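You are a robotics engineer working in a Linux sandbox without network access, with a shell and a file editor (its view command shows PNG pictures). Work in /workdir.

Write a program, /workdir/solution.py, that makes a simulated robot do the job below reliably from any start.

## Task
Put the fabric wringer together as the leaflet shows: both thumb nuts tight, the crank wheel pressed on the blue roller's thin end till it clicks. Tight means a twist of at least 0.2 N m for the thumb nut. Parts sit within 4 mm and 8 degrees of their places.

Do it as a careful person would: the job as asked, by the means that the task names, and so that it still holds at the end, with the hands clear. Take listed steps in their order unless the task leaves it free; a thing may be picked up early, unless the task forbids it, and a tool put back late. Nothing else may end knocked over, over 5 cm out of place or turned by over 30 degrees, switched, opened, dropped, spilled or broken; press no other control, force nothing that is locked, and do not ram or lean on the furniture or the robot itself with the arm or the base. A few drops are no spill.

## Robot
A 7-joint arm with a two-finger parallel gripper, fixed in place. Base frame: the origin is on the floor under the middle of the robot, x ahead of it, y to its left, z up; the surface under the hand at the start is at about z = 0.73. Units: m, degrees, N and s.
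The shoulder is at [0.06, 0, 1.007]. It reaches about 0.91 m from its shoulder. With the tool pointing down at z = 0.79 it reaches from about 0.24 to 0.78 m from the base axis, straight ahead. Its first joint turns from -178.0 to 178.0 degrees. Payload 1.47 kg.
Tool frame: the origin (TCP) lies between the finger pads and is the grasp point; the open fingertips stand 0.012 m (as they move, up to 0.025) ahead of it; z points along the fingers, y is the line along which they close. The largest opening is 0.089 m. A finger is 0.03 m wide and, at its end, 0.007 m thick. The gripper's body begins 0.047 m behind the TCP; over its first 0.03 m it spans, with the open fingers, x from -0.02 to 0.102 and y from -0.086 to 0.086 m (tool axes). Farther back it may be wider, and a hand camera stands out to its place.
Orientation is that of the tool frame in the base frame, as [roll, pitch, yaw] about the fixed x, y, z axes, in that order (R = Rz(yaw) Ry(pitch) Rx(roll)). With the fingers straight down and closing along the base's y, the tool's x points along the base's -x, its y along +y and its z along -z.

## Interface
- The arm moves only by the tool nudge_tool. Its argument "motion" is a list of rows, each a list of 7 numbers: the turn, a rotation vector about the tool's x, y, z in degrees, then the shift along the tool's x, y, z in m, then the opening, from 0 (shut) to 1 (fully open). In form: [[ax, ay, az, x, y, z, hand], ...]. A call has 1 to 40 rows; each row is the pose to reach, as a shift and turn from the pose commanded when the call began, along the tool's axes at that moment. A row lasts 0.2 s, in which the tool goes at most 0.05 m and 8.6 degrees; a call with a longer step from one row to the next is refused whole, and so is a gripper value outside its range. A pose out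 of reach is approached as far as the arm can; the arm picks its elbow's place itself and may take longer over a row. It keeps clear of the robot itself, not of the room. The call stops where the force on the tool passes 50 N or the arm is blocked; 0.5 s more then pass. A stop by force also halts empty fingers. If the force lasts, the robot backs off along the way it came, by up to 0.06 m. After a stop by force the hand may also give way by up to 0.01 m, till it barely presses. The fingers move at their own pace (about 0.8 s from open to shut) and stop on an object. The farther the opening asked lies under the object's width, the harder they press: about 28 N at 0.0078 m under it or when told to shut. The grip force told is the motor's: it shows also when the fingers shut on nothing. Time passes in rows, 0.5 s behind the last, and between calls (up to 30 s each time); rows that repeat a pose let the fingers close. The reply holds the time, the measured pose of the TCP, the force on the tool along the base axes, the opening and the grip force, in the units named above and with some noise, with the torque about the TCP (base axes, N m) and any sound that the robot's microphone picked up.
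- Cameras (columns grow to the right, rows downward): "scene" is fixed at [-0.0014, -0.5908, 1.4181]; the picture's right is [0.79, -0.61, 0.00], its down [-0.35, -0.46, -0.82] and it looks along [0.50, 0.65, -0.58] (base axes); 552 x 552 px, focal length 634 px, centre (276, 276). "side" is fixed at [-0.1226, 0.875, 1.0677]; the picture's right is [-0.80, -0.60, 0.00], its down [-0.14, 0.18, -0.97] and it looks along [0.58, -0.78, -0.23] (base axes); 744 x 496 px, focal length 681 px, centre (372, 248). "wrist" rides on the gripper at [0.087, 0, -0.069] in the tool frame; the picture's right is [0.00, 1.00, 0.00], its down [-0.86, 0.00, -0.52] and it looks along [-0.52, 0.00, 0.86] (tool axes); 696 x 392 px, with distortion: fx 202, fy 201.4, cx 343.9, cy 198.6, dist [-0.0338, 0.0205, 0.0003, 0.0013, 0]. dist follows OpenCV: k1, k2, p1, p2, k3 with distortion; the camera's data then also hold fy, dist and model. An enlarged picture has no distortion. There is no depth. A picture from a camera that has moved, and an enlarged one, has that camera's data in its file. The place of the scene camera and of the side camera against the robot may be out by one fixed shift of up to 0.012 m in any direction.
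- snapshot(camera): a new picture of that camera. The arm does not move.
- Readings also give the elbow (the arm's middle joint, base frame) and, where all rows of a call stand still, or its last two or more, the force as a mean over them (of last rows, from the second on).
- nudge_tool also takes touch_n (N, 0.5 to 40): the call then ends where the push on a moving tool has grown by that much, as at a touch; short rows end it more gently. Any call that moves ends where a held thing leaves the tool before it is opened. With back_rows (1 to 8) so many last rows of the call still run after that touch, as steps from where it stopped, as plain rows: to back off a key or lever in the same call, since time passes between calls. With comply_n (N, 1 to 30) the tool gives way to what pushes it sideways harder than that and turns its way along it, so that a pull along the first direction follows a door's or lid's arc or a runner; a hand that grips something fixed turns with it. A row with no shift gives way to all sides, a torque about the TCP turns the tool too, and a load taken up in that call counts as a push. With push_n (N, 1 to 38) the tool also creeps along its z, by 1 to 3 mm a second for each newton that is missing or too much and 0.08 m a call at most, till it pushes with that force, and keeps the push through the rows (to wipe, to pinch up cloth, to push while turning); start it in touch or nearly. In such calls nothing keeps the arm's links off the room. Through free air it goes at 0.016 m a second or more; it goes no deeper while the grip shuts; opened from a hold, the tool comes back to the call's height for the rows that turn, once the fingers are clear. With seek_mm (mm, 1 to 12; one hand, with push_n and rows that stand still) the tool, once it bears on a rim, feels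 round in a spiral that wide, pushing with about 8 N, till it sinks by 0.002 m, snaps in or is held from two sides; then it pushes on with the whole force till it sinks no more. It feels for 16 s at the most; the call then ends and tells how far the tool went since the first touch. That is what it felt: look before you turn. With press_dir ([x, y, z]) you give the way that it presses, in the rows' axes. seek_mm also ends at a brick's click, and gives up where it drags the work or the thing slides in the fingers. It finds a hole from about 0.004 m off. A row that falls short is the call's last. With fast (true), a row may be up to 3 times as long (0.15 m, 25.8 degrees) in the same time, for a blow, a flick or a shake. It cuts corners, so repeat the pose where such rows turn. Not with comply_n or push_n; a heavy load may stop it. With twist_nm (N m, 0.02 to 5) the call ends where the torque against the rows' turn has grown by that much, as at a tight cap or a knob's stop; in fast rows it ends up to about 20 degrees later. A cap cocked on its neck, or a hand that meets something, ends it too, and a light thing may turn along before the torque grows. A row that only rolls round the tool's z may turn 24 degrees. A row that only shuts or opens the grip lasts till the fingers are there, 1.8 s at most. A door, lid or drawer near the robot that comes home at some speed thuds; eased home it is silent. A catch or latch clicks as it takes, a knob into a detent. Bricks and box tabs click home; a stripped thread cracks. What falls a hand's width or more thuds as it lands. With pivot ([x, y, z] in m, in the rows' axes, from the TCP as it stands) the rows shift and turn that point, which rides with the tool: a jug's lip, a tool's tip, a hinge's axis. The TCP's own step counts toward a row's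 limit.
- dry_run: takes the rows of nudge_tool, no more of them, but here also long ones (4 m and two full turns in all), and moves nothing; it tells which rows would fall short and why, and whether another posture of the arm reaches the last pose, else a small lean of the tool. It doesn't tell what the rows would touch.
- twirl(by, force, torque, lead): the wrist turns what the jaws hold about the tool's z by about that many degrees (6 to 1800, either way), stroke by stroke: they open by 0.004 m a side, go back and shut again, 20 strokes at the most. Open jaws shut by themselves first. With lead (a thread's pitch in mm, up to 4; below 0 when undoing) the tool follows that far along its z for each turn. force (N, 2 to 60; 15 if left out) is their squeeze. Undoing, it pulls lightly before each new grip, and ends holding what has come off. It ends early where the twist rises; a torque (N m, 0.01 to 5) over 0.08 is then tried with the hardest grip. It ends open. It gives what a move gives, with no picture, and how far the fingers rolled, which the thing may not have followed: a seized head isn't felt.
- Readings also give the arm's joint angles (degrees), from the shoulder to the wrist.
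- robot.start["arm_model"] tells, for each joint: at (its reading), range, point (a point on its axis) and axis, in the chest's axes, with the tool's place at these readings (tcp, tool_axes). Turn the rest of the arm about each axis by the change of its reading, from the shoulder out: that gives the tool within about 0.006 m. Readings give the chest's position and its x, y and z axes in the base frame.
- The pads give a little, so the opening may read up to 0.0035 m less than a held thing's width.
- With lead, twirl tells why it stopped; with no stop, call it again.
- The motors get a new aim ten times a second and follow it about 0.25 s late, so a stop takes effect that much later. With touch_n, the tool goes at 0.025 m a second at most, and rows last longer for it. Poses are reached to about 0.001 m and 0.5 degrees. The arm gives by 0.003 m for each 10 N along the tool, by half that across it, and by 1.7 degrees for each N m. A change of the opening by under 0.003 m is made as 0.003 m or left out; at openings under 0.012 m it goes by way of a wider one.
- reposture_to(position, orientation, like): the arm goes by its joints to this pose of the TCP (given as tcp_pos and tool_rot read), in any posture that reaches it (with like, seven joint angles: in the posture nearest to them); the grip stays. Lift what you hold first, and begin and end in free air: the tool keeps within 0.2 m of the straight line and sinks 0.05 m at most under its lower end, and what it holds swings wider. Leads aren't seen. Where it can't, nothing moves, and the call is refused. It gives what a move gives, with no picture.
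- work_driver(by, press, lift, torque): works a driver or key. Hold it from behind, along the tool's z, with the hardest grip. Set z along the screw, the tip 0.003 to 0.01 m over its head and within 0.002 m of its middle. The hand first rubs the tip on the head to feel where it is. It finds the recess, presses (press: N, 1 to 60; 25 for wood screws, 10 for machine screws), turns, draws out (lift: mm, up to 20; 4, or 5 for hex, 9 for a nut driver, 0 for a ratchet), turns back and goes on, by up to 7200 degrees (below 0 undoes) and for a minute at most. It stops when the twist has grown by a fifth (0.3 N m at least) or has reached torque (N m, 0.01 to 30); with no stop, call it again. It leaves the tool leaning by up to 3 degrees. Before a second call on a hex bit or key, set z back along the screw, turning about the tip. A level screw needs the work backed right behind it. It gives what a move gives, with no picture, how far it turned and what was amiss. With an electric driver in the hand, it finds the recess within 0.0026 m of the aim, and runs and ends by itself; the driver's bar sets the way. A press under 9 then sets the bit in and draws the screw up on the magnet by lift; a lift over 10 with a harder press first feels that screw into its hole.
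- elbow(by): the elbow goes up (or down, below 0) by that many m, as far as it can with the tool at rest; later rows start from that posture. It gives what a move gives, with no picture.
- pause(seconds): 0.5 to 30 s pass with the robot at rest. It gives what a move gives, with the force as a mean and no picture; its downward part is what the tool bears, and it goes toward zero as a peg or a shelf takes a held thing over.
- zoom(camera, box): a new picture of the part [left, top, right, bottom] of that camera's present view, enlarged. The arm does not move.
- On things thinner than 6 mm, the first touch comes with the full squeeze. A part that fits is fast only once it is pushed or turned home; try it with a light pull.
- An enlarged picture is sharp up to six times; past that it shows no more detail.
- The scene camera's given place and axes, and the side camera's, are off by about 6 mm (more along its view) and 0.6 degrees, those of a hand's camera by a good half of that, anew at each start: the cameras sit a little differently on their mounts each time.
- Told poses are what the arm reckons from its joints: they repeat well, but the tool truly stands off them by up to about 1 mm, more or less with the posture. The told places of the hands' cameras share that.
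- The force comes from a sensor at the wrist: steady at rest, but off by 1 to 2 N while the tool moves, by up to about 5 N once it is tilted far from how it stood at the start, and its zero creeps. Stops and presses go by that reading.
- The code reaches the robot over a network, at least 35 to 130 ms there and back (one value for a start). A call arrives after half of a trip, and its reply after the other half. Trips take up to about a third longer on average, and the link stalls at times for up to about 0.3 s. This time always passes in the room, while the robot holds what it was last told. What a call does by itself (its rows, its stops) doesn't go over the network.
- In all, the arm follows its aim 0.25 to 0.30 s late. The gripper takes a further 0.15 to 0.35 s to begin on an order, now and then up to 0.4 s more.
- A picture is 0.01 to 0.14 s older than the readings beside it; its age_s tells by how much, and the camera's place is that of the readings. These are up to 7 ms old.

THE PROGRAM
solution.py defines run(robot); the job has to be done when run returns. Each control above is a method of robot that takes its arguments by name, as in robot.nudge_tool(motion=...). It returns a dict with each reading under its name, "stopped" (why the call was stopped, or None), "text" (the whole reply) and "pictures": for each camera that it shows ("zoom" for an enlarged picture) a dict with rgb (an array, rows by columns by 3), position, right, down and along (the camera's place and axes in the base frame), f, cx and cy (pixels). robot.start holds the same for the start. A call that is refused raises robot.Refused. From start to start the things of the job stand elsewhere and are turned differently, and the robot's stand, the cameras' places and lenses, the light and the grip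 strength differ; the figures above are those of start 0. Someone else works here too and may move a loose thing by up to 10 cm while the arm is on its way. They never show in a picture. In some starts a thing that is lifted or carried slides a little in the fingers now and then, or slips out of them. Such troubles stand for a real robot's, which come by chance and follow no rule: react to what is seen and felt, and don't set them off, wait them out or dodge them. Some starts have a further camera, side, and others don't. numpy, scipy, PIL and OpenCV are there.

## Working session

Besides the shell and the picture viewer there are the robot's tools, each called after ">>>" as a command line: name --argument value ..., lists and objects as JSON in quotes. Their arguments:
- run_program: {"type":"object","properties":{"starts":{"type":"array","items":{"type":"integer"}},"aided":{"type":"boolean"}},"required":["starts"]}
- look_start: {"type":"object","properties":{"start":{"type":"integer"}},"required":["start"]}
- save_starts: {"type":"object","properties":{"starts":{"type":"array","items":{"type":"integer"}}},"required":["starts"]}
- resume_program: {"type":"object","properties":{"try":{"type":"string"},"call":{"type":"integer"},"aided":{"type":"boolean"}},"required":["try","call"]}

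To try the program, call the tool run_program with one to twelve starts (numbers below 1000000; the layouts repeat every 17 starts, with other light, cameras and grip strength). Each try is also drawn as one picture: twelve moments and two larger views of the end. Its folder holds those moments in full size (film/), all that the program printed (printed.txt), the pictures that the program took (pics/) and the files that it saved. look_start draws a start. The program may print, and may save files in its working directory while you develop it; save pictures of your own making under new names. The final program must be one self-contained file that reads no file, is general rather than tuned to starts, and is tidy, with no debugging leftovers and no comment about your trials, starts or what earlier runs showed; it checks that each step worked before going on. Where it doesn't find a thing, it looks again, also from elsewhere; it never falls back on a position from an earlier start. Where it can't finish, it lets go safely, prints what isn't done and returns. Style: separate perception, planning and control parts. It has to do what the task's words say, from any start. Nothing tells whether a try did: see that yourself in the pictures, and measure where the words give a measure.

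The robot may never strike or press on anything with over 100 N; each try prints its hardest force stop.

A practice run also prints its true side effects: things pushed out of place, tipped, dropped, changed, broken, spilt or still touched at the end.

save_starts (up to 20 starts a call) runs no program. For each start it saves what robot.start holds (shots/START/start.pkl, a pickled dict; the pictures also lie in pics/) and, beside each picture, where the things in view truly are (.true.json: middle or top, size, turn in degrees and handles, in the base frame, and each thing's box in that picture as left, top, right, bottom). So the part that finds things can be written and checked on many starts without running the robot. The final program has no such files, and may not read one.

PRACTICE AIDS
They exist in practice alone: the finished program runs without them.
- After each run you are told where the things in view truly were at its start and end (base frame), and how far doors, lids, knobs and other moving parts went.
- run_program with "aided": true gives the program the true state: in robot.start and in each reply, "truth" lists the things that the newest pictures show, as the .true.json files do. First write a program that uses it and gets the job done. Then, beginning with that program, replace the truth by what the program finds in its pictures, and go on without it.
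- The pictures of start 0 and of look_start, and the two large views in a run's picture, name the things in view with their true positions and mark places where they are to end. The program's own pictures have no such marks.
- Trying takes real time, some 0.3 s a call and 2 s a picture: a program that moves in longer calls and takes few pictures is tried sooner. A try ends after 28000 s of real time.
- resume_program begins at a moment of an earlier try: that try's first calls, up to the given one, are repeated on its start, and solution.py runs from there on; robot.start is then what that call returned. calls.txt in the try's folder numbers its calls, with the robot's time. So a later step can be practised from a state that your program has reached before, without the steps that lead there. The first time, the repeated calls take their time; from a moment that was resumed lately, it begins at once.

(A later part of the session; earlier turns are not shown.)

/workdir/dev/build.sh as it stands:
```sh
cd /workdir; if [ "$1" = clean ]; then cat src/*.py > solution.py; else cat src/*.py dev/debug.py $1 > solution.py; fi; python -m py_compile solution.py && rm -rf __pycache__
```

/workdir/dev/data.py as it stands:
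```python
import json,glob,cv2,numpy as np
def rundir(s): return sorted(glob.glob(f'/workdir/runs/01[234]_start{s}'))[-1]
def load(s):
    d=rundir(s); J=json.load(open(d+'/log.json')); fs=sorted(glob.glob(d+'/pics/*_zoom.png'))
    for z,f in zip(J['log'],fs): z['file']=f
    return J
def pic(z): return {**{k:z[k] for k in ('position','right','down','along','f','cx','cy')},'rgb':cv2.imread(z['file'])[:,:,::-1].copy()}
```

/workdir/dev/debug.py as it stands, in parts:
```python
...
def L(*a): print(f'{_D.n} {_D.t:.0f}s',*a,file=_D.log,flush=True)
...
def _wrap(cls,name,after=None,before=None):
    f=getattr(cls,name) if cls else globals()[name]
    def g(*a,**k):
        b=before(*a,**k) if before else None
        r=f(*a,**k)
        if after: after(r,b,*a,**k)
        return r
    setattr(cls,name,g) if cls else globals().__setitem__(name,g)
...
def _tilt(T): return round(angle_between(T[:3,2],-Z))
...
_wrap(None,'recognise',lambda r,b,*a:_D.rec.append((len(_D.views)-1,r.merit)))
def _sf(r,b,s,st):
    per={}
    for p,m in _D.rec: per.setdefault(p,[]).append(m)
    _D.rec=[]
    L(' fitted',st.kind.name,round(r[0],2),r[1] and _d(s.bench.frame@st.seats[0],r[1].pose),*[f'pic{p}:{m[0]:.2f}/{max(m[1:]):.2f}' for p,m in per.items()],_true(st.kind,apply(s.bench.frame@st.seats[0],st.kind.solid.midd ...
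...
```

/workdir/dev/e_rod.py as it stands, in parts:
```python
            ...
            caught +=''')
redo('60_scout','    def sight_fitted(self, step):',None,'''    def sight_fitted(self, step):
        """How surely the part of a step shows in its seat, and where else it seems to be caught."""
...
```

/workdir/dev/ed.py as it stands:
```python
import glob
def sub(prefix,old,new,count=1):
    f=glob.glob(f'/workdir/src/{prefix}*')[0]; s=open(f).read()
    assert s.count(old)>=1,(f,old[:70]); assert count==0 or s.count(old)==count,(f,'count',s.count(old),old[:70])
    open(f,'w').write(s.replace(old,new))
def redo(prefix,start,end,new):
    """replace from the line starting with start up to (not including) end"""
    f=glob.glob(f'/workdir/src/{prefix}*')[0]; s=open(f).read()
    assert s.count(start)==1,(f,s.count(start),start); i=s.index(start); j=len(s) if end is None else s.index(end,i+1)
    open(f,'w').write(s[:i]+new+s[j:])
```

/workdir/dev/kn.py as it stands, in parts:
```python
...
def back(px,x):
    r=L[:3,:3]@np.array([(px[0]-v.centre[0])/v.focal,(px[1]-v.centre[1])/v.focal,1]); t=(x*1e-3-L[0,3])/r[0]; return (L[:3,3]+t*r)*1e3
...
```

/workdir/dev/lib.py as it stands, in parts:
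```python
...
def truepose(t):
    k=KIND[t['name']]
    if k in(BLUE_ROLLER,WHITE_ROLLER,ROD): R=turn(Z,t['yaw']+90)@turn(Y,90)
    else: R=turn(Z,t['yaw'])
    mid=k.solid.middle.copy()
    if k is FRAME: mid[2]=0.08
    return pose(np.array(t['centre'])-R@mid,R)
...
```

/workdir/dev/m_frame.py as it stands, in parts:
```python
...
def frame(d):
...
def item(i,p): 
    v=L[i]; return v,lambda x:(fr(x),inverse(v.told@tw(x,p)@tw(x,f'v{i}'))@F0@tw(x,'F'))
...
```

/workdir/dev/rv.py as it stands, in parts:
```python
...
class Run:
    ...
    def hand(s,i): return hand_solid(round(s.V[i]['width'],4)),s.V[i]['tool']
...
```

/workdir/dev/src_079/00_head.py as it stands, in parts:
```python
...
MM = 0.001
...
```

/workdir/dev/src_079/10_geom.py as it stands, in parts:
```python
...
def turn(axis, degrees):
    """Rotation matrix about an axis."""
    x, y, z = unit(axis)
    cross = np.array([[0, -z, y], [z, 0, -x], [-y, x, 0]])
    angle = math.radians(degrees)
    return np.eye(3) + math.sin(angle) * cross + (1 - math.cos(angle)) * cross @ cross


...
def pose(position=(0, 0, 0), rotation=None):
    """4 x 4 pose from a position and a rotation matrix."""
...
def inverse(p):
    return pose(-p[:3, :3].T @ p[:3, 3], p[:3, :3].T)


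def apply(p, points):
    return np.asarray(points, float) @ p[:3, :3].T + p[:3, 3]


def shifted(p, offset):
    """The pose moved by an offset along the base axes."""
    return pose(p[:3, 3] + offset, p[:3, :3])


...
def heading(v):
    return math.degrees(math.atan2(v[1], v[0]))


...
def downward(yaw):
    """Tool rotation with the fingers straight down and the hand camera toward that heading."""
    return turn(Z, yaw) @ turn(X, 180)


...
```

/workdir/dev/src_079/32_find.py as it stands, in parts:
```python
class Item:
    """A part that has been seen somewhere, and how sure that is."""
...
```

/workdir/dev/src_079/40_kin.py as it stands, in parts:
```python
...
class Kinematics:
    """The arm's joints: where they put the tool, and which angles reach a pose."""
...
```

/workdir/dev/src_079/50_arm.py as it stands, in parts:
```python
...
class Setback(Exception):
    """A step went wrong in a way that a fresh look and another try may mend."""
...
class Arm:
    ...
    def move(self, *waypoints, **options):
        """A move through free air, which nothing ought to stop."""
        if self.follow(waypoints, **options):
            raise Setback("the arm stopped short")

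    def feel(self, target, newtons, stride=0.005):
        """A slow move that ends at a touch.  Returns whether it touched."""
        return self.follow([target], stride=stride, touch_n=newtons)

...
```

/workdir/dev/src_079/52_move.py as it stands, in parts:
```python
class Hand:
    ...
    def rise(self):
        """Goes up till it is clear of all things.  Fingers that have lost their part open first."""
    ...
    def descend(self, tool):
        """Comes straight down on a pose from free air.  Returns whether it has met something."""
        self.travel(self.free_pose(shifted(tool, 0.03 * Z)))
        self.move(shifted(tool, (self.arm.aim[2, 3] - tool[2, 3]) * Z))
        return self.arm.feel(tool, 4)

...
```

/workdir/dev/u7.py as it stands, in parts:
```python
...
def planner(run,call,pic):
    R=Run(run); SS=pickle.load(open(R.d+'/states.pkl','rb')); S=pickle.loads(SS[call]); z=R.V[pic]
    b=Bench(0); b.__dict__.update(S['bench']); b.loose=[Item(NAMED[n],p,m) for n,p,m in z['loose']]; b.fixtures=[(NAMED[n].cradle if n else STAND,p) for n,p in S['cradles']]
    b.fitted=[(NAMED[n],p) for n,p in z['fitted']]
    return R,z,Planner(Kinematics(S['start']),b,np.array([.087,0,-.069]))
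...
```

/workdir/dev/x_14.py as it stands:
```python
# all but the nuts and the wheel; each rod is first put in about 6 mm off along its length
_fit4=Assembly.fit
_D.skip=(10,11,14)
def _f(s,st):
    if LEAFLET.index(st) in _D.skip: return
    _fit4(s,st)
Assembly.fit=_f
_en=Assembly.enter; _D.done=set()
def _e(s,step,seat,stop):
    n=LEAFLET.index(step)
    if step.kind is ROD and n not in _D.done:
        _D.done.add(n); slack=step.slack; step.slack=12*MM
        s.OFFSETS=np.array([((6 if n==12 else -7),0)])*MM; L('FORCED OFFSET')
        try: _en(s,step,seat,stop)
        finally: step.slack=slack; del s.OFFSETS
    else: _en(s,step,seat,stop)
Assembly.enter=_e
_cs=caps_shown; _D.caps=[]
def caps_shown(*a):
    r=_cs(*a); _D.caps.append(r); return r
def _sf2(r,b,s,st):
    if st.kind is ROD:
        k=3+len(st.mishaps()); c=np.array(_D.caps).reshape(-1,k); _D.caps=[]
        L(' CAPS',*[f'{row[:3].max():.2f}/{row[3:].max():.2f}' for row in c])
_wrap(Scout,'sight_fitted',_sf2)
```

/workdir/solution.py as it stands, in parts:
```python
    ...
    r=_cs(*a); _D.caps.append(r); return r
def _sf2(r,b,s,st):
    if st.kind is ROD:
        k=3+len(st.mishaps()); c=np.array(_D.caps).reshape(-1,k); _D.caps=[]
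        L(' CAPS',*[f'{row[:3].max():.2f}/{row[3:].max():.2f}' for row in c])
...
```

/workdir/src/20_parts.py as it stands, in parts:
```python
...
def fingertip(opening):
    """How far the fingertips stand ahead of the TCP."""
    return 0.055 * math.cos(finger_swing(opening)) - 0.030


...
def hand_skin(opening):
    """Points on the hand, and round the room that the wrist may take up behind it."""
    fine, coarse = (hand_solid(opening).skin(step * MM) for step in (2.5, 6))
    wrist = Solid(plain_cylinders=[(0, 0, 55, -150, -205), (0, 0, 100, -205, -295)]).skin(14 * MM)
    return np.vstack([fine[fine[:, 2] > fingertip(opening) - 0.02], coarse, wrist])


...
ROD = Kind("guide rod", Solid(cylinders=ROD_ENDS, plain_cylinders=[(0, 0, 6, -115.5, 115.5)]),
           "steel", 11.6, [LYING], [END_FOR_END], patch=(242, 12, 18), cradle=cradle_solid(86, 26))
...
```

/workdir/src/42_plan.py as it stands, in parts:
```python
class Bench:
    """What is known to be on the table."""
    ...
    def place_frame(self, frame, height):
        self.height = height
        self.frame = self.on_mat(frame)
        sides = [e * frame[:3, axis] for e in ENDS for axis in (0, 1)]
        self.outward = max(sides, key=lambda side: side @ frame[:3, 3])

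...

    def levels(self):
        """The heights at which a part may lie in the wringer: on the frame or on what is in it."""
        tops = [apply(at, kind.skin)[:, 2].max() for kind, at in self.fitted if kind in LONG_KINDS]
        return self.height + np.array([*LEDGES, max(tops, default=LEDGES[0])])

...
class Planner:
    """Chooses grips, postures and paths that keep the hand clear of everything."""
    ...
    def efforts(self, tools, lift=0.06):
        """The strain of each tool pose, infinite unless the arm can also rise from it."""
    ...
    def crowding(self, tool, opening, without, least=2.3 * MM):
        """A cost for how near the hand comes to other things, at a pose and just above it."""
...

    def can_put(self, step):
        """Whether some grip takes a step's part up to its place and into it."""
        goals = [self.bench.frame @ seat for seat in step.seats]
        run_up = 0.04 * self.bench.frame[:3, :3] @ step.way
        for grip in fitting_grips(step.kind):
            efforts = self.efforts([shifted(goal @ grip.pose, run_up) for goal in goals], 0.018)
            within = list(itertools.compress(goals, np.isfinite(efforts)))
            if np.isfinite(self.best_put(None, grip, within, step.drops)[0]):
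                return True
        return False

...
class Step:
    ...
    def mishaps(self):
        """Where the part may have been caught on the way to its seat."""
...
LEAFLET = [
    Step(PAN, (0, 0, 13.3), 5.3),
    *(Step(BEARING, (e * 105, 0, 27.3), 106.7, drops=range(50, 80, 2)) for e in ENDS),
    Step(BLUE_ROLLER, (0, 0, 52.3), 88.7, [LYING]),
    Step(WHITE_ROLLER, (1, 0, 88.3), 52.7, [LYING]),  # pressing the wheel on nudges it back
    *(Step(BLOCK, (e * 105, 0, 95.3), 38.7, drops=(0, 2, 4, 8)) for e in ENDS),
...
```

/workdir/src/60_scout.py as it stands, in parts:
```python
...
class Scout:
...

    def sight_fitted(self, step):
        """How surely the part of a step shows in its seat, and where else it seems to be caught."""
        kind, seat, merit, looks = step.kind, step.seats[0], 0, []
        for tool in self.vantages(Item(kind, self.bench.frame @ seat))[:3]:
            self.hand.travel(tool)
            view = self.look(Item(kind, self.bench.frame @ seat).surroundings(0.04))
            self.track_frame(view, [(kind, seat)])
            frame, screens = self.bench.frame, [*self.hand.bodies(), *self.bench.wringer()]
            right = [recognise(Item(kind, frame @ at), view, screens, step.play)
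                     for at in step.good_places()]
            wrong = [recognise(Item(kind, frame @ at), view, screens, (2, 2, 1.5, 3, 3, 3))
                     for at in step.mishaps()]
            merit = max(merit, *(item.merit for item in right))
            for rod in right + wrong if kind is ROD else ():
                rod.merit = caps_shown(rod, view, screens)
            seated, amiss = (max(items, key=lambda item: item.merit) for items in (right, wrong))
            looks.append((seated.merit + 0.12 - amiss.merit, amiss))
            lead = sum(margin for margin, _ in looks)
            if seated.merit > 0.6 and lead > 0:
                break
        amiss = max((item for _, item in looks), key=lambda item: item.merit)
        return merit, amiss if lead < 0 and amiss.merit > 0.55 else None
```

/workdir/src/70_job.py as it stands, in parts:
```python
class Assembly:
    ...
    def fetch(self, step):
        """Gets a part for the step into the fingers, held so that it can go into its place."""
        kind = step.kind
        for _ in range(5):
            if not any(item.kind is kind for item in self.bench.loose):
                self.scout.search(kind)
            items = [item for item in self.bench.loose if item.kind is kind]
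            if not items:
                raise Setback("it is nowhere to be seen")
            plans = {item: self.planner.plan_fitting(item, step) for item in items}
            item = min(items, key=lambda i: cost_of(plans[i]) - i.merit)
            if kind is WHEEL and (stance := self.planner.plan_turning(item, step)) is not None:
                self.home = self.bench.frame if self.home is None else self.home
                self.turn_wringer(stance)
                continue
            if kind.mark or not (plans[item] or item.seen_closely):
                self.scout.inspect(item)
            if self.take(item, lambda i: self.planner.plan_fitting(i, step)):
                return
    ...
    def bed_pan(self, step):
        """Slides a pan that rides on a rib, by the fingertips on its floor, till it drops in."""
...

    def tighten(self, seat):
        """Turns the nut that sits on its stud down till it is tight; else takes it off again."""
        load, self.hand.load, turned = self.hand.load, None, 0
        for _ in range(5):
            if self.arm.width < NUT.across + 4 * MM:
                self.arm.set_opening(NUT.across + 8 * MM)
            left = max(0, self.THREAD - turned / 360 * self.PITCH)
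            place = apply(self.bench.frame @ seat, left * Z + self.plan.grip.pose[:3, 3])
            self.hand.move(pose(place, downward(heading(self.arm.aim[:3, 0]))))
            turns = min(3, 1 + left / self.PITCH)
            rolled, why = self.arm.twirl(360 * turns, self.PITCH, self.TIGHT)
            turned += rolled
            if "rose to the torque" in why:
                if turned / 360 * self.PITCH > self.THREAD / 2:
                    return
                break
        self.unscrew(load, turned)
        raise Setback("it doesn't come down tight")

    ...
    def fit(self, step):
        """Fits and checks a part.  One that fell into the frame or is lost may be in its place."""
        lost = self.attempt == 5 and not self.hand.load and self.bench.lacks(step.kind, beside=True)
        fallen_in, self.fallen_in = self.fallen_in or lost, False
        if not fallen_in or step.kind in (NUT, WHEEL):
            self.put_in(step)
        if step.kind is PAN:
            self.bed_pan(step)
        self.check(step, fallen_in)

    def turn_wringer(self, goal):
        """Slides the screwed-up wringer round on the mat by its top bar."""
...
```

```bash
cd /workdir && sed -n 296,356p src/42_plan.py && cat src/52_move.py
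```

```text
        return efforts

    def aversion(self, tool):
        """A cost for trying again at a pose of the tool at which something went wrong."""
        gaps = [gap_between(tool, other) for other in self.spurned]
        return sum(2.5 for distance, angle in gaps if distance < 0.02 and angle < 8)

    def off_floor(self, tool, width, item=None):
        points = apply(tool, hand_skin(width))
        height = points[:, 2] - self.bench.floor(points, item)
        return height.min() > 1.2 * MM and height[hand_skin(width)[:, 2] < -0.04].min() > 5 * MM

    def crowding(self, tool, opening, without, least=2.3 * MM):
        """A cost for how near the hand comes to other things, at a pose and just above it."""
        skin = hand_skin(opening)
        fingers, body = (apply(tool, skin[(skin[:, 2] > -0.04) == low]) for low in (True, False))
        gap = min(self.bench.gap(points + rise * Z, without, 0.012 + extra) - extra
                  for points, extra in ((fingers, 0), (body, 3 * MM))
                  for rise in (0, 0.02, 0.05, 0.1))
        return np.inf if gap < least else (1 - gap / 0.012) ** 2

    def hidden(self, item, tool):
        """Whether the wringer stands between the hand camera and an item."""
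        eye = apply(tool, self.eye)
        rays = item.surroundings(0) - eye
        short = 1 - 0.01 / np.linalg.norm(rays, axis=1)
        return any((solid.cast(apply(inverse(where), eye), rays @ where[:3, :3])[0] < short).any()
                   for solid, where in self.bench.wringer())

    def best_pick(self, item, grips, likenesses, without):
        """Cost, tool pose and opening of the easiest way to take an item with one of the grips."""
        picks = [(item.pose @ like @ g.pose, g.width) for like in likenesses for g in grips]
        picks = [(tool, width) for tool, width in picks
                 if tool[2, 2] < -0.45 and self.off_floor(tool, width, item)]
        efforts = self.efforts([tool for tool, _ in picks]) + [self.aversion(p[0]) for p in picks]
        if item.kind.patch is not None:
            efforts += [8 * (1 + tool[2, 2]) for tool, _ in picks]
        best = (np.inf, None, None)
        for index in np.argsort(efforts):
            tool, width = picks[index]
            for spare, narrowness in ((0.016, 0), (0.007, 0.4)):
                cost = efforts[index] + narrowness
                if cost < best[0]:
                    cost += self.crowding(tool, width + spare, without)
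                    cost += 1.5 * (item.kind in SMALL_KINDS and self.hidden(item, hovering(tool)))
                    best = min(best, (cost, tool, width + spare), key=lambda option: option[0])
        return best

    def best_put(self, item, grip, goals, drops):
        """Cost, goal and height of release of the easiest way to bring a gripped item there."""
        opening = grip.width + RELEASE
        options = []
        for goal in goals:
            for drop in drops:
                tool = shifted(goal @ grip.pose, drop * Z)
                if tool[2, 2] < -0.25 and self.off_floor(tool, grip.width):
                    crowding = self.crowding(tool, opening, item)
                    if np.isfinite(crowding):
                        cost = 0.5 * crowding + (drop - drops[0]) / 0.01 + self.aversion(tool)
                        options.append((cost, goal, drop, tool))
                        break


class Hand:
    """Takes the hand, and the part in it, through free air and up to things."""

    INLAND = 0.08  # a small part is carried this far behind the foremost one as laid out
    EASING = 4 * MM  # the arm's give, lifted by this much, takes about 13 N off a heavy thing

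    def __init__(self, arm, planner):
        self.arm, self.planner = arm, planner
        self.load = None

    def body(self):
        return hand_solid(round(self.arm.width, 4)), self.arm.tool

    def bodies(self):
        """The hand and its load, as things that hide others."""
        loads = [(self.load.kind.room, self.arm.tool @ self.load.pose)] if self.load else []
        return [self.body(), *loads]

    def cloud(self):
        """Points on the hand and its load, in the tool frame."""
        points = hand_skin(round(max(self.arm.width, self.arm.opening), 3))
        if self.load:
            points = np.vstack([points, apply(self.load.pose, self.load.kind.skin)])
        return points

    def move(self, *waypoints, stride=0.04):
        self.arm.move(*waypoints, stride=min(stride, 0.03) if self.load else stride, hold=1)
        if self.load and self.arm.width < self.load.kind.across / 2:
            raise Dropped

    def free_pose(self, tool):
        """The nearest pose that is clear of all things and within reach."""
        free = self.planner.within_reach(tool, self.cloud())
        if free is None:
            raise Setback("a place is out of reach")
        return free

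    def _path(self, end, inward=0.0):
        joints, strain = self.planner.kinematics.postures([end])
        if not np.isfinite(strain[0]):
            raise Setback("a place is out of reach")
        start, cloud = self.arm.aim, self.cloud()
        return self.planner.path(start, self.arm.joints, end, joints[0], cloud, inward)

    def aloft(self, tool):
        """The same turn of the tool, high up where the arm can swing freely."""
        shoulder = self.planner.kinematics.shoulder
        outward = unit((tool[:3, 3] - shoulder) * (1, 1, 0))
        above = (shoulder + 0.15 * tool[:3, 2]) * (1, 1, 0) + (self.planner.bench.height + 0.32) * Z
        options = [pose(above + radius * outward, tool[:3, :3])
                   for radius in (0.42, 0.5, 0.34, 0.58)]
        return options[np.isfinite(self.planner.kinematics.postures(options)[1]).argmax()]

    def climb(self):
        """Goes high up, over whatever lies on the way.

        Where the tool can't keep its turn on the way up, the whole arm lifts from the shoulder.
        """
        here, joints, shoulder = self.arm.aim, self.arm.joints, self.planner.kinematics.shoulder
        top = self.aloft(here)
        if self.arm.follow(self.planner.path(here, joints, top, joints, self.cloud())):
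            arm = shifted(self.arm.aim, -shoulder)
            lift = math.degrees((top - self.arm.aim)[2, 3] / np.linalg.norm(arm[:3, 3]))
            self.arm.follow([shifted(spin(np.cross(arm[:3, 3], Z), angle) @ arm, shoulder)
                             for angle in np.arange(0, max(lift, 1), 3)])

    def swing(self, end):
        """Goes by the arm's joints, from high up, to a pose that is high up too."""
        here = self.arm.aim[:3, 3]
        plain = self.aloft(pose(here, downward(heading(here - self.planner.kinematics.shoulder))))
        joints, strain = self.planner.kinematics.postures([end, plain])
        if not np.isfinite(strain[0]):
            raise Setback("a place is out of reach")
        if not self.arm.reposture(end, joints[0]):
            if not self.arm.reposture(plain, joints[1]):
                self.arm.follow([plain])
            if not self.arm.reposture(end, joints[0]):
                raise Setback("the arm finds no way to change its posture")

    def travel(self, end):
        """Goes to a pose over everything between; changes the arm's posture if it has to.

        With a load, which had better not go high up, it tries ways nearer the robot first.
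        """
        for inward in (0, 0.04, 0.08, 0.12) if self.load else (0,):
            if self.arm.reaches(path := self._path(end, inward)):
                break
        else:
            self.climb()
            self.swing(self.aloft(end))
            path = self._path(end)
        self.move(*path)

    def draw_in(self):
        """Takes the load in from the table's edge, if it is near it and there is a low way."""
        bench, here = self.planner.bench, self.arm.aim
        short = bench.brink + self.INLAND - here[:3, 3] @ bench.outward
        if short > 0.015:
            stop = self.planner.within_reach(shifted(here, short * bench.outward), self.cloud())
            if stop is not None and stop[2, 3] < here[2, 3] + 0.04:
                self.travel(stop)

    def rise(self):
        """Goes up till it is clear of all things.  Fingers that have lost their part open first."""
        if not self.load and self.arm.opening == 0 and self.arm.width > 3 * MM:
            self.arm.set_opening(self.arm.width + RELEASE)
        above = self.planner.cleared(self.arm.aim, self.cloud())
        if above[2, 3] > self.arm.aim[2, 3]:
            free = self.planner.within_reach(self.arm.aim, self.cloud())
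            straight = free is None or np.hypot(*(free - above)[:2, 3]) > MM
            self.arm.follow([above if straight else free], stride=0.02)

    def let_go(self, away=None):
        """Opens the fingers a little and draws them back, by a given shift or along themselves."""
        self.load = None
        self.arm.set_opening(self.arm.width + RELEASE + 0.5 * MM)
        away = -0.02 * self.arm.aim[:3, 2] if away is None else away
        self.arm.follow([shifted(self.arm.aim, away)], stride=0.007)
        self.rise()

    def descend(self, tool):
        """Comes straight down on a pose from free air.  Returns whether it has met something."""
        self.travel(self.free_pose(shifted(tool, 0.03 * Z)))
        self.move(shifted(tool, (self.arm.aim[2, 3] - tool[2, 3]) * Z))
        return self.arm.feel(tool, 4)

    def drag(self, item, tool, way):
        """Draws a part along the table, with the shut fingers pressing on its top."""
        self.arm.opening = 0.0
        if (not self.descend(shifted(tool, 8 * MM * Z))
                and self.arm.feel(shifted(tool, -0.018 * Z), 3, 0.003)):
            self.arm.follow([shifted(self.arm.aim, -MM * Z)])
            self.arm.feel(shifted(self.arm.aim, way), 10, 0.004)
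            item.pose = shifted(item.pose, 0.75 * way)
        item.seen_closely = False
        self.rise()

    def slide(self, start, end, width):
        """Grips a heavy thing, takes some of its weight and slides it to another tool pose."""
        self.arm.opening = width + 0.016
        if self.descend(start):
            raise Setback("the fingers met something on the way down")
        self.arm.set_opening(0)
        if abs(self.arm.width - width) < 4 * MM:
            square, end = self.arm.width, shifted(end, self.EASING * Z)
            way = np.sign(rotation_vector(start[:3, :3].T @ end[:3, :3])[2])
            self.arm.follow([shifted(start, self.EASING * Z)])
            if not self.arm.follow([end], stride=0.004, swing=3):
                self.arm.follow([end @ spin(Z, way * skew(square, self.arm.width))], swing=3)
            self.arm.follow([shifted(self.arm.aim, -self.EASING * Z)])
        self.let_go()

    def grip(self, item, plan):
        """Lowers the fingers round a part and closes them."""
        self.descend(plan.pick)
        if self.arm.tool[2, 3] > plan.pick[2, 3] + 2.5 * MM:
            raise Setback("the fingers met something on the way down")
        self.arm.set_opening(0)
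        if not -4 * MM < self.arm.width - plan.grip.width < 2 * MM:
            self.arm.set_opening(plan.opening)
            raise Setback("the fingers didn't close on the part")
        missed = apply(inverse(self.arm.tool), plan.pick[:3, 3]) * (1, 0, 1)
        self.load = Item(item.kind, shifted(inverse(plan.grip.pose), missed))
        self.planner.bench.loose.remove(item)
```

```bash
cd /workdir/dev && grep -n "def feel" -A22 ../src/50_arm.py && grep -n "def follow" -A25 ../src/50_arm.py && cat > e_rod2.py <<'EOF'
from ed import *
sub('42_plan','''    def can_put(self, step):
''','''    def plan_centring(self, rod, seat):
        """From where and to where the shut fingers push a rod's end to bring it home, or None."""
        slide = (rod.middle - seat[:3, 3]) @ seat[:3, 2]
        out = seat[:3, 2] * np.copysign(1, slide)
        face, options = seat[:3, 3] + ROD.solid.bounds[1, 2] * out, []
        for lean, tilt, yaw in itertools.product((10, 25, 40), (0, 20, -20), (0, 90, 180, 270)):
            axes = turn(np.cross(Z, out), lean) @ turn(out, tilt) @ downward(heading(out) + yaw)
            tool = pose(face - 4 * MM * Z - fingertip(0) * axes[:, 2], axes)
            points = apply(tool, hand_skin(0)) - face
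            touching = points[np.linalg.norm(np.cross(points, out), axis=1) < 8 * MM]
            end = shifted(tool, -(touching @ out).min() * out)
            options.append((shifted(end, (abs(slide) + 0.01) * out), end))
        costs = [self.efforts(push).max() + sum(self.crowding(tool, 0, None) for tool in push)
                 for push in options]
        return options[np.argmin(costs)] if np.isfinite(min(costs)) else None

    def can_put(self, step):
''')
sub('52_move','''    def slide(self, start, end, width):
''','''    def shove(self, start, end):
        """Pushes a light thing along with the shut fingers, and draws them back."""
        self.arm.opening = 0.0
        if not self.descend(start):
            self.arm.feel(end, 6, 0.003)
            self.move(start, stride=0.007)
        self.rise()

    def slide(self, start, end, width):
''')
sub('60_scout','def sight_fitted(self, step):','def sight_fitted(self, step, leniency=0.12):')
sub('60_scout','seated.merit + 0.12 - amiss.merit','seated.merit + leniency - amiss.merit')
sub('70_job','''    def tighten(self, seat):
''','''    def bed_rod(self, step):
        """Pushes a guide rod along its length if one of its caps seems to rest on a cheek."""
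        for _ in range(2):
            _, stray = self.scout.sight_fitted(step, leniency=0)
            push = stray and self.planner.plan_centring(stray, self.bench.frame @ step.seats[0])
            if not push:
                return
            print(f"{step.kind.name}: pushing it along")
            self.hand.shove(*push)

    def tighten(self, seat):
''')
sub('70_job','''            self.bed_pan(step)
        self.check''','''            self.bed_pan(step)
        elif step.kind is ROD:
            self.bed_rod(step)
        self.check''')
sub('70_job','''        kind = step.kind
        for _ in range(5):
            if not any(item.kind is kind''','''        kind = step.kind
        for _ in range(5):
            if not any(item.kind is kind''')
sub('70_job','''                raise Setback("it is nowhere to be seen")
            plans =''','''                raise Setback("it is nowhere to be seen")
            items = [item for item in items if self.bench.blocks(item, step)] or items
            plans =''')
sub('42_plan','''    def levels(self):
''','''    def blocks(self, item, step):
        """Whether an item is caught in the way to a step's seat."""
        offset = apply(inverse(self.frame), item.middle) - step.seats[0][:3, 3]
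        return np.hypot(*offset[:2]) < 0.015 and offset[2] > 0

    def levels(self):
''')
EOF
python e_rod2.py && ls; grep -ln "_D.resume" x_*.py *.sh 2>/dev/null
```

```text
97:    def feel(self, target, newtons, stride=0.005):
98-        """A slow move that ends at a touch.  Returns whether it touched."""
99-        return self.follow([target], stride=stride, touch_n=newtons)
100-
101-    def push(self, direction, newtons, seek=0):
102-        """Presses on with a steady force, and gives way to the sides or feels round for a hole."""
103-        before, manner = self.force, {"seek_mm": seek / MM} if seek else {"comply_n": 1}
104-        reply = self.robot.nudge_tool(motion=self._rows([self.aim] * 4), push_n=newtons,
105-                                      press_dir=(direction @ self.aim[:3, :3]).tolist(), **manner)
106-        self._read(reply)
107-        self._halt(reply["stopped"] or "")
108-        pressing = max(0, (before - self.force) @ direction)
109-        self.aim = shifted(self.tool, self.GIVE * pressing * direction)
110-
111-    def rub(self, offsets, newtons):
112-        """Slides the fingertips through level offsets while they press down with a steady force."""
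113-        start, stride = self.aim, 1.5 * MM
114-        waypoints = [start, *(shifted(start, offset) for offset in offsets)]
115-        while len(poses := [start] * 6 + between(waypoints, stride, 1)) > 40:
116-            stride *= 1.2
117-        self._read(self.robot.nudge_tool(motion=self._rows(poses), push_n=newtons))
118-        self.aim = self.tool
119-
59:    def follow(self, waypoints, stride=0.04, swing=8.0, hold=0, **options):
60-        """Goes through the poses.  Returns whether a touch or a block has stopped it."""
61-        poses = between([self.aim, *waypoints], stride, swing)[1:]
62-        poses += poses[-1:] * hold
63-        while poses:
64-            count = 1
65-            while count < min(40, len(poses)) and gap_between(self.aim, poses[count])[1] < 165:
66-                count += 1
67-            batch, poses = poses[:count], poses[count:]
68-            reply = self.robot.nudge_tool(motion=self._rows(batch), **options)
69-            self._read(reply)
70-            why = reply["stopped"] or ""
71-            if "as much as was asked" in why:
72-                self._track(self._nearest_on([self.aim, *batch]))
73-                return True
74-            if why or "out of reach" in self.text:
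75-                self._halt(why)
76-                return True
77-            self._track(batch[-1])
78-        return False
79-
80-    def _halt(self, why):
81-        """Takes the arm's pose as its aim after a call that has ended early."""
82-        self.aim = self.tool
83-        if "left the tool" in why:
84-            raise Dropped
_resume.py
a.py
build.sh
c1.py
c2.py
c3.py
cal1.py
chk079.py
clean.py
col1.py
ctx.sh
d2
d3
data.py
debug.py
dims.py
dropin.py
dump.py
e1.py
e2.py
e3.py
e_80.py
e_81.py
e_82.py
e_83.py
e_84.py
e_rod.py
e_rod2.py
ed.py
f1.py
f2.py
final.py
g1.py
g2.py
g3.py
h1.py
h2.py
h2.sh
h2r.py
k1.py
kn.pkl
kn.py
lay.py
lay2.py
lay3.py
lf.py
lib.py
m.png
m0.png
m2.png
m3.png
m4.png
m_frame.py
m_frame2.py
m_frame3.py
m_parts.py
meas.py
mont.py
mounts.pkl
p1.py
poses.pkl
q1.py
q2.py
q3.py
q4.py
q5.py
q6.py
q7.py
r6a.txt
r6b.txt
reg.py
resume.sh
rodrows.pkl
rodviews.pkl
rv.py
s153.png
scenes.png
sheet.png
sheet.py
show.py
showframe.py
showload.py
slides.py
slips.py
solution_046.py
solution_056.py
solution_065.py
solution_071.py
solution_074.py
solution_077.py
solution_079.py
src_056
src_065
src_071
src_074
src_077
src_079
st.py
sum.sh
t1.py
t2.py
t3.py
t30.py
t4.py
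t5.py
t6.py
t7.py
t8.py
t_end.py
t_end2.py
t_end3.py
t_nut.py
t_rod.py
t_rod2.py
t_rod3.py
t_rod4.py
t_rod5.py
t_rod6.py
t_rod7.py
t_slid.py
tlib.py
trun.py
u1.py
u2.py
u3.py
u4.py
u5.py
u6.py
u7.py
v1.py
v2.py
v3.py
wrists.png
x1.py
x_1.py
x_10.py
x_11.py
x_12.py
x_13.py
x_14.py
x_2.py
x_3.py
x_4.py
x_5.py
x_6.py
x_7.py
x_8.py
x_9.py
x_base.py
x_frame.pkl
x_frame2.pkl
x_frame3.pkl
x_nut.py
x_push.py
x_s114.py
x_s117.py
x_s120.py
xc.py
xlib.py
resume.sh
```

```bash
cd /workdir/dev && cat resume.sh && head -c 600 _resume.py && echo && cat st.py | head -30 && cat lay3.py | head -40
```

```text
cd /workdir; python - "$@" <<'X'
import sys,pickle,glob,base64
d=glob.glob(f'/workdir/runs/{sys.argv[1]}')[0]; S=pickle.load(open(d+'/states.pkl','rb')); n=int(sys.argv[2])
open('dev/_resume.py','w').write(f"\nimport base64\n_D.resume=_pickle.loads(base64.b64decode({base64.b64encode(S[n])!r})); _D.n={n}\n"+(open(sys.argv[3]).read() if len(sys.argv)>3 else ''))
X
bash dev/build.sh dev/_resume.py

import base64
_D.resume=_pickle.loads(base64.b64decode(b'gASVHAABAAAAAAB9lCiMBXN0YXJ0lH2UKIwJYXJtX21vZGVslH2UKIwCYXSUXZQoR0BIy4UeuFHsR0AL64UeuFHsRz/fXCj1wo9cR0BWvCj1wo9cR7+keuFHrhR7R0BVZmZmZmZmR8BgPCj1wo9cZYwFcmFuZ2WUXZQoXZQoR8Bl4AAAAAAAR0Bl4AAAAAAAZV2UKEfAXQAAAAAAAEdAXYAAAAAAAGVdlChHwGXgAAAAAABHQGXgAAAAAABlXZQoR8AIAAAAAAAAR0BmoAAAAAAAZV2UKEfAZeAAAAAAAEdAZeAAAAAAAGVdlChHwFfAAAAAAABHQGZAAAAAAABlXZQoR8Bl4AAAAAAAR0Bl4AAAAAAAZWWMBXBvaW50lF2UKF2UKEc/rrhR64UeuEcAAAAAAAAAAEcAAAAAAAAAAGVdlChHP664UeuFHrhHAAAAAAAAAABHAAAAAAAAAABlXZQoRz+yTdLxqfvnRz+L2lEZzgdfRz/SuFHrhR64ZV2UKEc/uu5jH4oJA0c/q4uscQyylkc/0o
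exec(open('/workdir/dev/rv.py').read())
def state(name,call,pic=None):
    R=Run(name); S=pickle.loads(pickle.load(open(R.d+'/states.pkl','rb'))[call]); B=Bench(0); B.__dict__.update(S['bench'])
    B.fitted=[(NAMED[n],p) for n,p in S['fitted']]; B.loose=[Item(NAMED[n],p,m) for n,p,m in (S['loose'] if pic is None else R.V[pic]['loose'])]
    B.cradles=[(NAMED[n].cradle,p) for n,p in S['cradles']]
    return R,B,Planner(Kinematics(S['start']),B,np.array([.087,0,-.069]))
def tilt(T): return round(angle_between(T[:3,2],-Z))
exec(open('/workdir/dev/lib.py').read())
for s in range(17):
    J=load(s); M=np.array(J['M']); st=pickle.load(open(f'/workdir/shots/{s}/start.pkl','rb')); K=Kinematics(st)
    f=truepose(J['truth'][0]); r=f[:3,3]-K.shoulder
    print(s,'sh',K.shoulder.round(3),'mat',M[:2,3].round(2),round(heading(M[:3,0])),'frame r',round(np.hypot(*r[:2]),3),'az',round(heading(r)),'x-az',round(wrap(heading(f[:3,0])-heading(r))),'x-mat',round(wrap(heading(f[:3,0])-heading(M[:3,0]))),'inmat',(apply(inverse(M),f[:3,3])*1e3).round()[:2],
      'rmin small',round(min(np.hypot(*(np.array(t['centre'])-K.shoulder)[:2]) for t in J['truth']),3),'rmax',round(max(np.hypot(*(np.array(t['centre'])-K.shoulder)[:2]) for t in J['truth']),3))
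```

```bash
cd /workdir/dev && cat > t_push.py <<'EOF'
exec(open('/workdir/dev/lib.py').read())
import time
for s in range(17):
    J=load(s); st=pickle.load(open(f'/workdir/shots/{s}/start.pkl','rb')); K=Kinematics(st)
    f=truepose(J['truth'][0]); B=Bench(.739); B.place_frame(f,.739); P=Planner(K,B,np.array([.087,0,-.069])); out=[]; t=time.time()
    for n in (12,13):
        B.fitted=[(q.kind,q.seats[0]) for q in LEAFLET[:n]]; step=LEAFLET[n]
        for m in (step.mishaps()[-1],step.mishaps()[-4]):
            p=P.plan_centring(Item(ROD,B.frame@m),B.frame@step.seats[0])
            if p is None: out.append('NONE'); continue
            e=inverse(B.frame)@p[1]; tip=apply(e,fingertip(0)*Z)*1e3
            out.append(f"tip{tip.round()} z{e[:3,2].round(1)} c{P.efforts(p).max():.1f}")
    print(s,*out,f'{time.time()-t:.0f}s',flush=True)
EOF
OMP_NUM_THREADS=1 python t_push.py; python - <<'EOF'
import pickle
for r in ('081_start9','081_start20'): print(sorted(pickle.load(open(f'/workdir/runs/{r}/states.pkl','rb'))))
EOF
```

```text
0 tip[-135.   45.   66.] z[ 0.4  0.  -0.9] c0.2 tip[132.  45.  67.] z[-0.2 -0.3 -0.9] c0.1 tip[-135.  -45.   66.] z[ 0.4  0.  -0.9] c0.1 tip[135. -45.  66.] z[-0.4 -0.  -0.9] c0.2 3s
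1 tip[-136.   45.   66.] z[ 0.4  0.3 -0.9] c0.3 tip[136.  45.  66.] z[-0.4  0.3 -0.9] c0.3 tip[-132.  -45.   67.] z[ 0.2  0.3 -0.9] c0.2 tip[132. -45.  67.] z[-0.2  0.3 -0.9] c0.2 4s
2 NONE tip[132.  46.  67.] z[-0.2 -0.3 -0.9] c0.2 NONE tip[132. -46.  67.] z[-0.2  0.3 -0.9] c0.1 3s
3 tip[-136.   45.   66.] z[ 0.4  0.3 -0.9] c0.3 tip[136.  45.  66.] z[-0.4  0.3 -0.9] c0.3 tip[-132.  -45.   67.] z[ 0.2  0.3 -0.9] c0.2 tip[132. -45.  67.] z[-0.2  0.3 -0.9] c0.2 4s
4 tip[-136.   46.   66.] z[ 0.4  0.3 -0.9] c0.3 tip[136.  45.  66.] z[-0.4  0.3 -0.9] c0.3 tip[-132.  -45.   67.] z[ 0.2  0.3 -0.9] c0.2 tip[132. -45.  67.] z[-0.2  0.3 -0.9] c0.2 3s
5 tip[-132.   45.   67.] z[ 0.2 -0.3 -0.9] c0.1 tip[132.  45.  67.] z[-0.2 -0.3 -0.9] c0.1 tip[-135.  -45.   66.] z[ 0.4  0.  -0.9] c0.1 tip[135. -45.  66.] z[-0.4 -0.  -0.9] c0.1 4s
6 tip[-132.   45.   67.] z[ 0.2 -0.3 -0.9] c0.1 tip[136.  45.  66.] z[-0.4  0.3 -0.9] c0.3 tip[-135.  -46.   66.] z[ 0.4  0.  -0.9] c0.2 tip[136. -46.  66.] z[-0.4  0.3 -0.9] c0.2 3s
7 tip[-132.   45.   67.] z[ 0.2 -0.3 -0.9] c0.2 tip[132.  46.  67.] z[-0.2 -0.3 -0.9] c0.1 tip[-135.  -45.   66.] z[ 0.4  0.  -0.9] c0.1 tip[135. -45.  66.] z[-0.4 -0.  -0.9] c0.1 4s
8 tip[-136.   46.   66.] z[ 0.4  0.3 -0.9] c0.3 tip[136.  45.  66.] z[-0.4  0.3 -0.9] c0.3 tip[-132.  -45.   67.] z[ 0.2  0.3 -0.9] c0.2 tip[132. -45.  67.] z[-0.2  0.3 -0.9] c0.2 4s
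9 tip[-132.   45.   67.] z[ 0.2 -0.3 -0.9] c0.2 tip[135.  45.  66.] z[-0.4 -0.  -0.9] c0.3 tip[-135.  -45.   66.] z[ 0.4  0.  -0.9] c0.2 tip[135. -46.  66.] z[-0.4 -0.  -0.9] c0.2 4s
10 tip[-136.   46.   66.] z[ 0.4  0.3 -0.9] c0.3 tip[136.  45.  66.] z[-0.4  0.3 -0.9] c0.3 tip[-132.  -45.   67.] z[ 0.2  0.3 -0.9] c0.2 tip[132. -45.  67.] z[-0.2  0.3 -0.9] c0.2 4s
11 tip[-136.   46.   66.] z[ 0.4  0.3 -0.9] c0.3 tip[136.  45.  66.] z[-0.4  0.3 -0.9] c0.3 tip[-132.  -45.   67.] z[ 0.2  0.3 -0.9] c0.2 tip[132. -45.  67.] z[-0.2  0.3 -0.9] c0.2 4s
12 tip[-132.   45.   67.] z[ 0.2 -0.3 -0.9] c0.2 NONE tip[-132.  -46.   67.] z[ 0.2  0.3 -0.9] c0.2 NONE 4s
13 tip[-136.   45.   66.] z[ 0.4  0.3 -0.9] c0.3 tip[135.  45.  66.] z[-0.4 -0.  -0.9] c0.3 tip[-135.  -45.   66.] z[ 0.4  0.  -0.9] c0.2 tip[132. -45.  67.] z[-0.2  0.3 -0.9] c0.2 4s
14 tip[-136.   46.   66.] z[ 0.4  0.3 -0.9] c0.3 tip[136.  45.  66.] z[-0.4  0.3 -0.9] c0.3 tip[-132.  -45.   67.] z[ 0.2  0.3 -0.9] c0.2 tip[132. -45.  67.] z[-0.2  0.3 -0.9] c0.2 3s
15 tip[-136.   46.   66.] z[ 0.4  0.3 -0.9] c0.4 tip[136.  45.  66.] z[-0.4  0.3 -0.9] c0.3 tip[-132.  -45.   67.] z[ 0.2  0.3 -0.9] c0.2 tip[132. -45.  67.] z[-0.2  0.3 -0.9] c0.2 4s
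16 tip[-132.   45.   67.] z[ 0.2 -0.3 -0.9] c0.2 tip[135.  45.  66.] z[-0.4 -0.  -0.9] c0.3 tip[-135.  -45.   66.] z[ 0.4  0.  -0.9] c0.2 tip[135. -46.  66.] z[-0.4 -0.  -0.9] c0.2 4s
[28, 76, 103, 134, 167, 214, 244, 278, 308, 341, 371, 404, 434, 487, 538, 565, 608, 614]
[28, 60, 73, 105, 143, 186, 215, 247, 279, 311, 341, 370, 403, 456, 467, 479, 491, 518, 524, 567]
```

```bash
cd /workdir/dev && python - <<'EOF'
from ed import *
sub('42_plan','''        for lean, tilt, yaw in itertools.product((10, 25, 40), (0, 20, -20), (0, 90, 180, 270)):
''','''        for lean, tilt, yaw in itertools.product((-30, -15, 0, 10, 25), (0, 20, -20, 40, -40),
                                                 (0, 90, 180, 270)):
''')
EOF
sed -i 's/for s in range(17):/for s in (0,1,2,9,12):/' t_push.py && OMP_NUM_THREADS=1 python t_push.py
```

```text
0 tip[-136.   45.   66.] z[-0.2 -0.3 -0.9] c0.2 tip[132.  45.  67.] z[-0.2 -0.3 -0.9] c0.1 tip[-135.  -45.   66.] z[ 0.4  0.  -0.9] c0.1 tip[135. -45.  66.] z[-0.4 -0.  -0.9] c0.2 11s
1 tip[-136.   45.   66.] z[ 0.4  0.3 -0.9] c0.3 tip[136.  45.  66.] z[-0.4  0.3 -0.9] c0.3 tip[-133.  -45.   66.] z[ 0.   0.3 -0.9] c0.1 tip[133. -45.  66.] z[ 0.   0.3 -0.9] c0.1 12s
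2 tip[-141.   46.   67.] z[-0.5 -0.3 -0.8] c0.4 tip[139.  46.  66.] z[ 0.2 -0.6 -0.7] c0.2 tip[-136.  -45.   66.] z[-0.2  0.3 -0.9] c0.4 tip[132. -46.  67.] z[-0.2  0.3 -0.9] c0.1 11s
9 tip[-136.   45.   66.] z[-0.2 -0.3 -0.9] c0.2 tip[133.  45.  66.] z[ 0.  -0.3 -0.9] c0.2 tip[-135.  -45.   66.] z[ 0.4  0.  -0.9] c0.2 tip[135. -46.  66.] z[-0.4 -0.  -0.9] c0.2 11s
12 tip[-139.   45.   66.] z[-0.2 -0.6 -0.7] c0.2 tip[139.  45.  66.] z[ 0.2 -0.6 -0.7] c0.5 tip[-132.  -46.   67.] z[ 0.2  0.3 -0.9] c0.2 tip[141. -46.  67.] z[ 0.5  0.3 -0.8] c0.4 11s
```

```bash
cd /workdir && sed -i 's/^def _sf2(r,b,s,st):/def _sf2(r,b,s,st,**k):/' dev/x_14.py && sed -i 's/^def _sf(r,b,s,st):/def _sf(r,b,s,st,**k):/' dev/debug.py && cat >> dev/debug.py <<'EOF'
_wrap(Hand,'shove',lambda r,b,s,a,e:L(' shoved',_tilt(e)))
EOF
bash dev/resume.sh 081_start20 370 dev/x_14.py; tail -c 200 solution.py
```

```text
ind is ROD:
        k=3+len(st.mishaps()); c=np.array(_D.caps).reshape(-1,k); _D.caps=[]
        L(' CAPS',*[f'{row[:3].max():.2f}/{row[3:].max():.2f}' for row in c])
_wrap(Scout,'sight_fitted',_sf2)
```

>>> resume_program --try "081_start20" --call 370 --aided true

```text
start 20: the program ran to its end; ended at 715 s after 110 calls; force stops 0; side effects: none; picture: runs/082_start20/film.png
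truly, at the start (base frame, m): wringer frame middle [0.437, 0.465, 0.819], turned -45.0 degrees; drip pan middle [0.628, 0.189, 0.747], turned -45.0 degrees; blue drive roller middle [0.221, 0.667, 0.764], turned -135.0 degrees; white roller middle [0.265, 0.725, 0.764], turned -135.0 degrees; top bar middle [0.144, 0.603, 0.745], turned -45.0 degrees; brass bearing middle [0.322, 0.276, 0.748], turned 129.0 degrees; pressure block middle [0.39, 0.204, 0.752], turned 25.0 degrees; red spring middle [0.243, 0.424, 0.749], turned -4.0 degrees; guide rod middle [0.667, 0.271, 0.757], turned 45.0 degrees; brass bearing middle [0.277, 0.338, 0.748], turned 147.0 degrees; pressure block middle [0.32, 0.364, 0.752], turned -51.0 degrees; red spring middle [0.442, 0.315, 0.749], turned -128.0 degrees; guide rod middle [0.701, 0.305, 0.757], turned 45.0 degrees; thumb nut middle [0.535, 0.325, 0.746], turned -50.0 degrees; thumb nut middle [0.521, 0.162, 0.746], turned -45.0 degrees; crank wheel middle [0.585, 0.091, 0.767], turned -45.0 degrees
truly, at the end (base frame, m): wringer frame middle [0.437, 0.465, 0.819], turned -45.0 degrees; drip pan middle [0.438, 0.465, 0.76], turned 135.0 degrees; blue drive roller middle [0.444, 0.458, 0.791], turned -135.0 degrees; white roller middle [0.438, 0.465, 0.827], turned -135.0 degrees; top bar middle [0.437, 0.464, 0.879], turned -45.0 degrees; brass bearing middle [0.511, 0.391, 0.775], turned 136.0 degrees; pressure block middle [0.362, 0.539, 0.847], turned -45.0 degrees; red spring middle [0.511, 0.392, 0.862], turned -31.0 degrees; guide rod middle [0.469, 0.497, 0.809], turned 45.0 degrees; brass bearing middle [0.363, 0.54, 0.775], turned 133.0 degrees; pressure block middle [0.512, 0.391, 0.847], turned -44.0 degrees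; red spring middle [0.362, 0.539, 0.862], turned -92.0 degrees; guide rod middle [0.404, 0.435, 0.809], turned 45.0 degrees; thumb nut middle [0.535, 0.325, 0.746], turned -50.0 degrees; thumb nut middle [0.521, 0.162, 0.746], turned -45.0 degrees; crank wheel middle [0.585, 0.091, 0.767], turned -45.0 degrees
guide rod: pushing it along
guide rod: pushing it along
Not fitted: guide rod, guide rod, crank wheel
real 269 cpu 89
```

```bash
cd /workdir && cut -c1-200 runs/082_start20/log.txt | grep -v "  frame\|  locate\|  load"; bash dev/resume.sh 081_start9 434 dev/x_14.py
```

```text
371 0s STEP guide rod 1
377 532s  confirm guide rod pic1 [ 0.4 -0.7  0.3][-0. -0. -0.] up 0.0 z 17.9 true[ 0.2 -1.1 -0.6] tilt90
377 532s  pick guide rod cost 3.9 tilt 0 12 drop 22 open 28 [24. 48. -4. 65.  3. 67. 66.]
381 539s   feel False from [-0.  -1.3 -0.4] at [326.9  27.2  38.4] off [ 0.2 -0.9 -0.8] F [-0.2  0.   0.1] T [-1. -2.  0.] w 0.0272
389 552s FORCED OFFSET
392 555s   feel False from [ 0.4 -0.4 -0.5] at [ 22.1  53.9 111.8] off [ 0.6  0.1 -0.7] F [0.1 0.2 0.2] T [-3.  1.  0.] w 0.0116
392 555s   ease True 22.0 [-5.3  0.6 21.8]
404 570s  fitted guide rod 0.68 [-4.2 -2.  -6.7][ 2.3 -2.3  0. ] pic5:0.62/0.78 pic6:0.65/0.65 pic7:0.65/0.69 true[-2.8  3.9  3.4] tilt88
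404 570s  CAPS 0.60/0.71 0.54/0.43 0.42/0.50
408 582s   feel False from [ 0.3 -0.1  0.3] at [-162.    37.1   86.9] off [ 0.  -0.1 -0.3] F [0.1 0.2 0.1] T [-3.  2. -1.] w 0.0
409 585s   feel False from [ 0.  -0.1 -0.3] at [-145.5   36.9   87. ] off [-0.2 -0.3 -0.2] F [ 0.   0.  -0.2] T [-2. -2. -1.] w 0.0
410 587s  shoved 32
419 597s  fitted guide rod 0.72 None pic8:0.69/0.60 pic9:0.65/0.57 pic10:0.72/0.62 true[ 0.5  0.4 -1.4] tilt90
419 597s  CAPS 0.53/0.47 0.47/0.48 0.77/0.54
425 602s  fitted guide rod 0.73 None pic11:0.68/0.59 pic12:0.73/0.62 true[ 0.4  0.3 -1.5] tilt90
425 602s  CAPS 0.48/0.52 0.80/0.53
425 602s STEP guide rod 1
431 629s  confirm guide rod pic14 [0.5 0.5 0.6][ 0. -0.  0.] up 0.0 z 18.0 true[ 0.8 -1.5 -0.7] tilt90
431 629s  pick guide rod cost 2.9 tilt 0 35 drop 0 open 28 [26. 59. -5. 46.  5. 76. 67.]
435 636s   feel False from [ 0.1 -0.5 -0.4] at [325.8  75.4  37.8] off [-0.  -0.5 -0.8] F [-0.1  0.2  0.1] T [-1.  0.  0.] w 0.0281
444 654s FORCED OFFSET
447 658s   feel True from [-0.   0.1 -0.3] at [-19.2 -56.3  95.8] off [-0.   0.6  8.1] F [ 0.1 -0.2  0.1] T [6. 0. 2.] w 0.012
447 658s   ease True 0.0 [7.1 0.6 8.4]
448 660s   push 5 0  at [-19.8 -56.5  93.6] F [ 0.5 -0.   3.1] T [28. 21. -2.] turn [ 0.7  0.7 -0.1] w 0.012
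460 679s  fitted guide rod 0.74 [-4.7  3.1  6.9][1.4 1.8 0. ] pic18:0.56/0.80 pic19:0.74/0.78 pic20:0.61/0.82 true[ 4.4 -5.3  4.8] tilt88
460 679s  CAPS 0.46/0.72 0.48/0.81 0.49/0.77
464 695s   feel False from [-0.2 -0.8  0.7] at [150.6 -54.7  89.7] off [ 0.7 -0.9  0.4] F [0.3 0.2 0.3] T [-4.  5.  1.] w 0.0
465 697s   feel False from [ 0.7 -0.9  0.4] at [133.3 -55.1  89.3] off [ 0.3 -1.3  0. ] F [-0.2 -0.2 -0.2] T [ 2. -3. -1.] w 0.0
466 698s  shoved 20
475 709s  fitted guide rod 0.59 None pic21:0.51/0.57 pic22:0.53/0.57 pic23:0.49/0.59 true[ 0.1  2.7 -1.4] tilt90
475 709s  CAPS 0.52/0.42 0.53/0.42 0.49/0.43
478 712s  fitted guide rod 0.77 None pic24:0.68/0.77 true[-0.7  1.6 -1.2] tilt90
478 712s  CAPS 0.80/0.53
```

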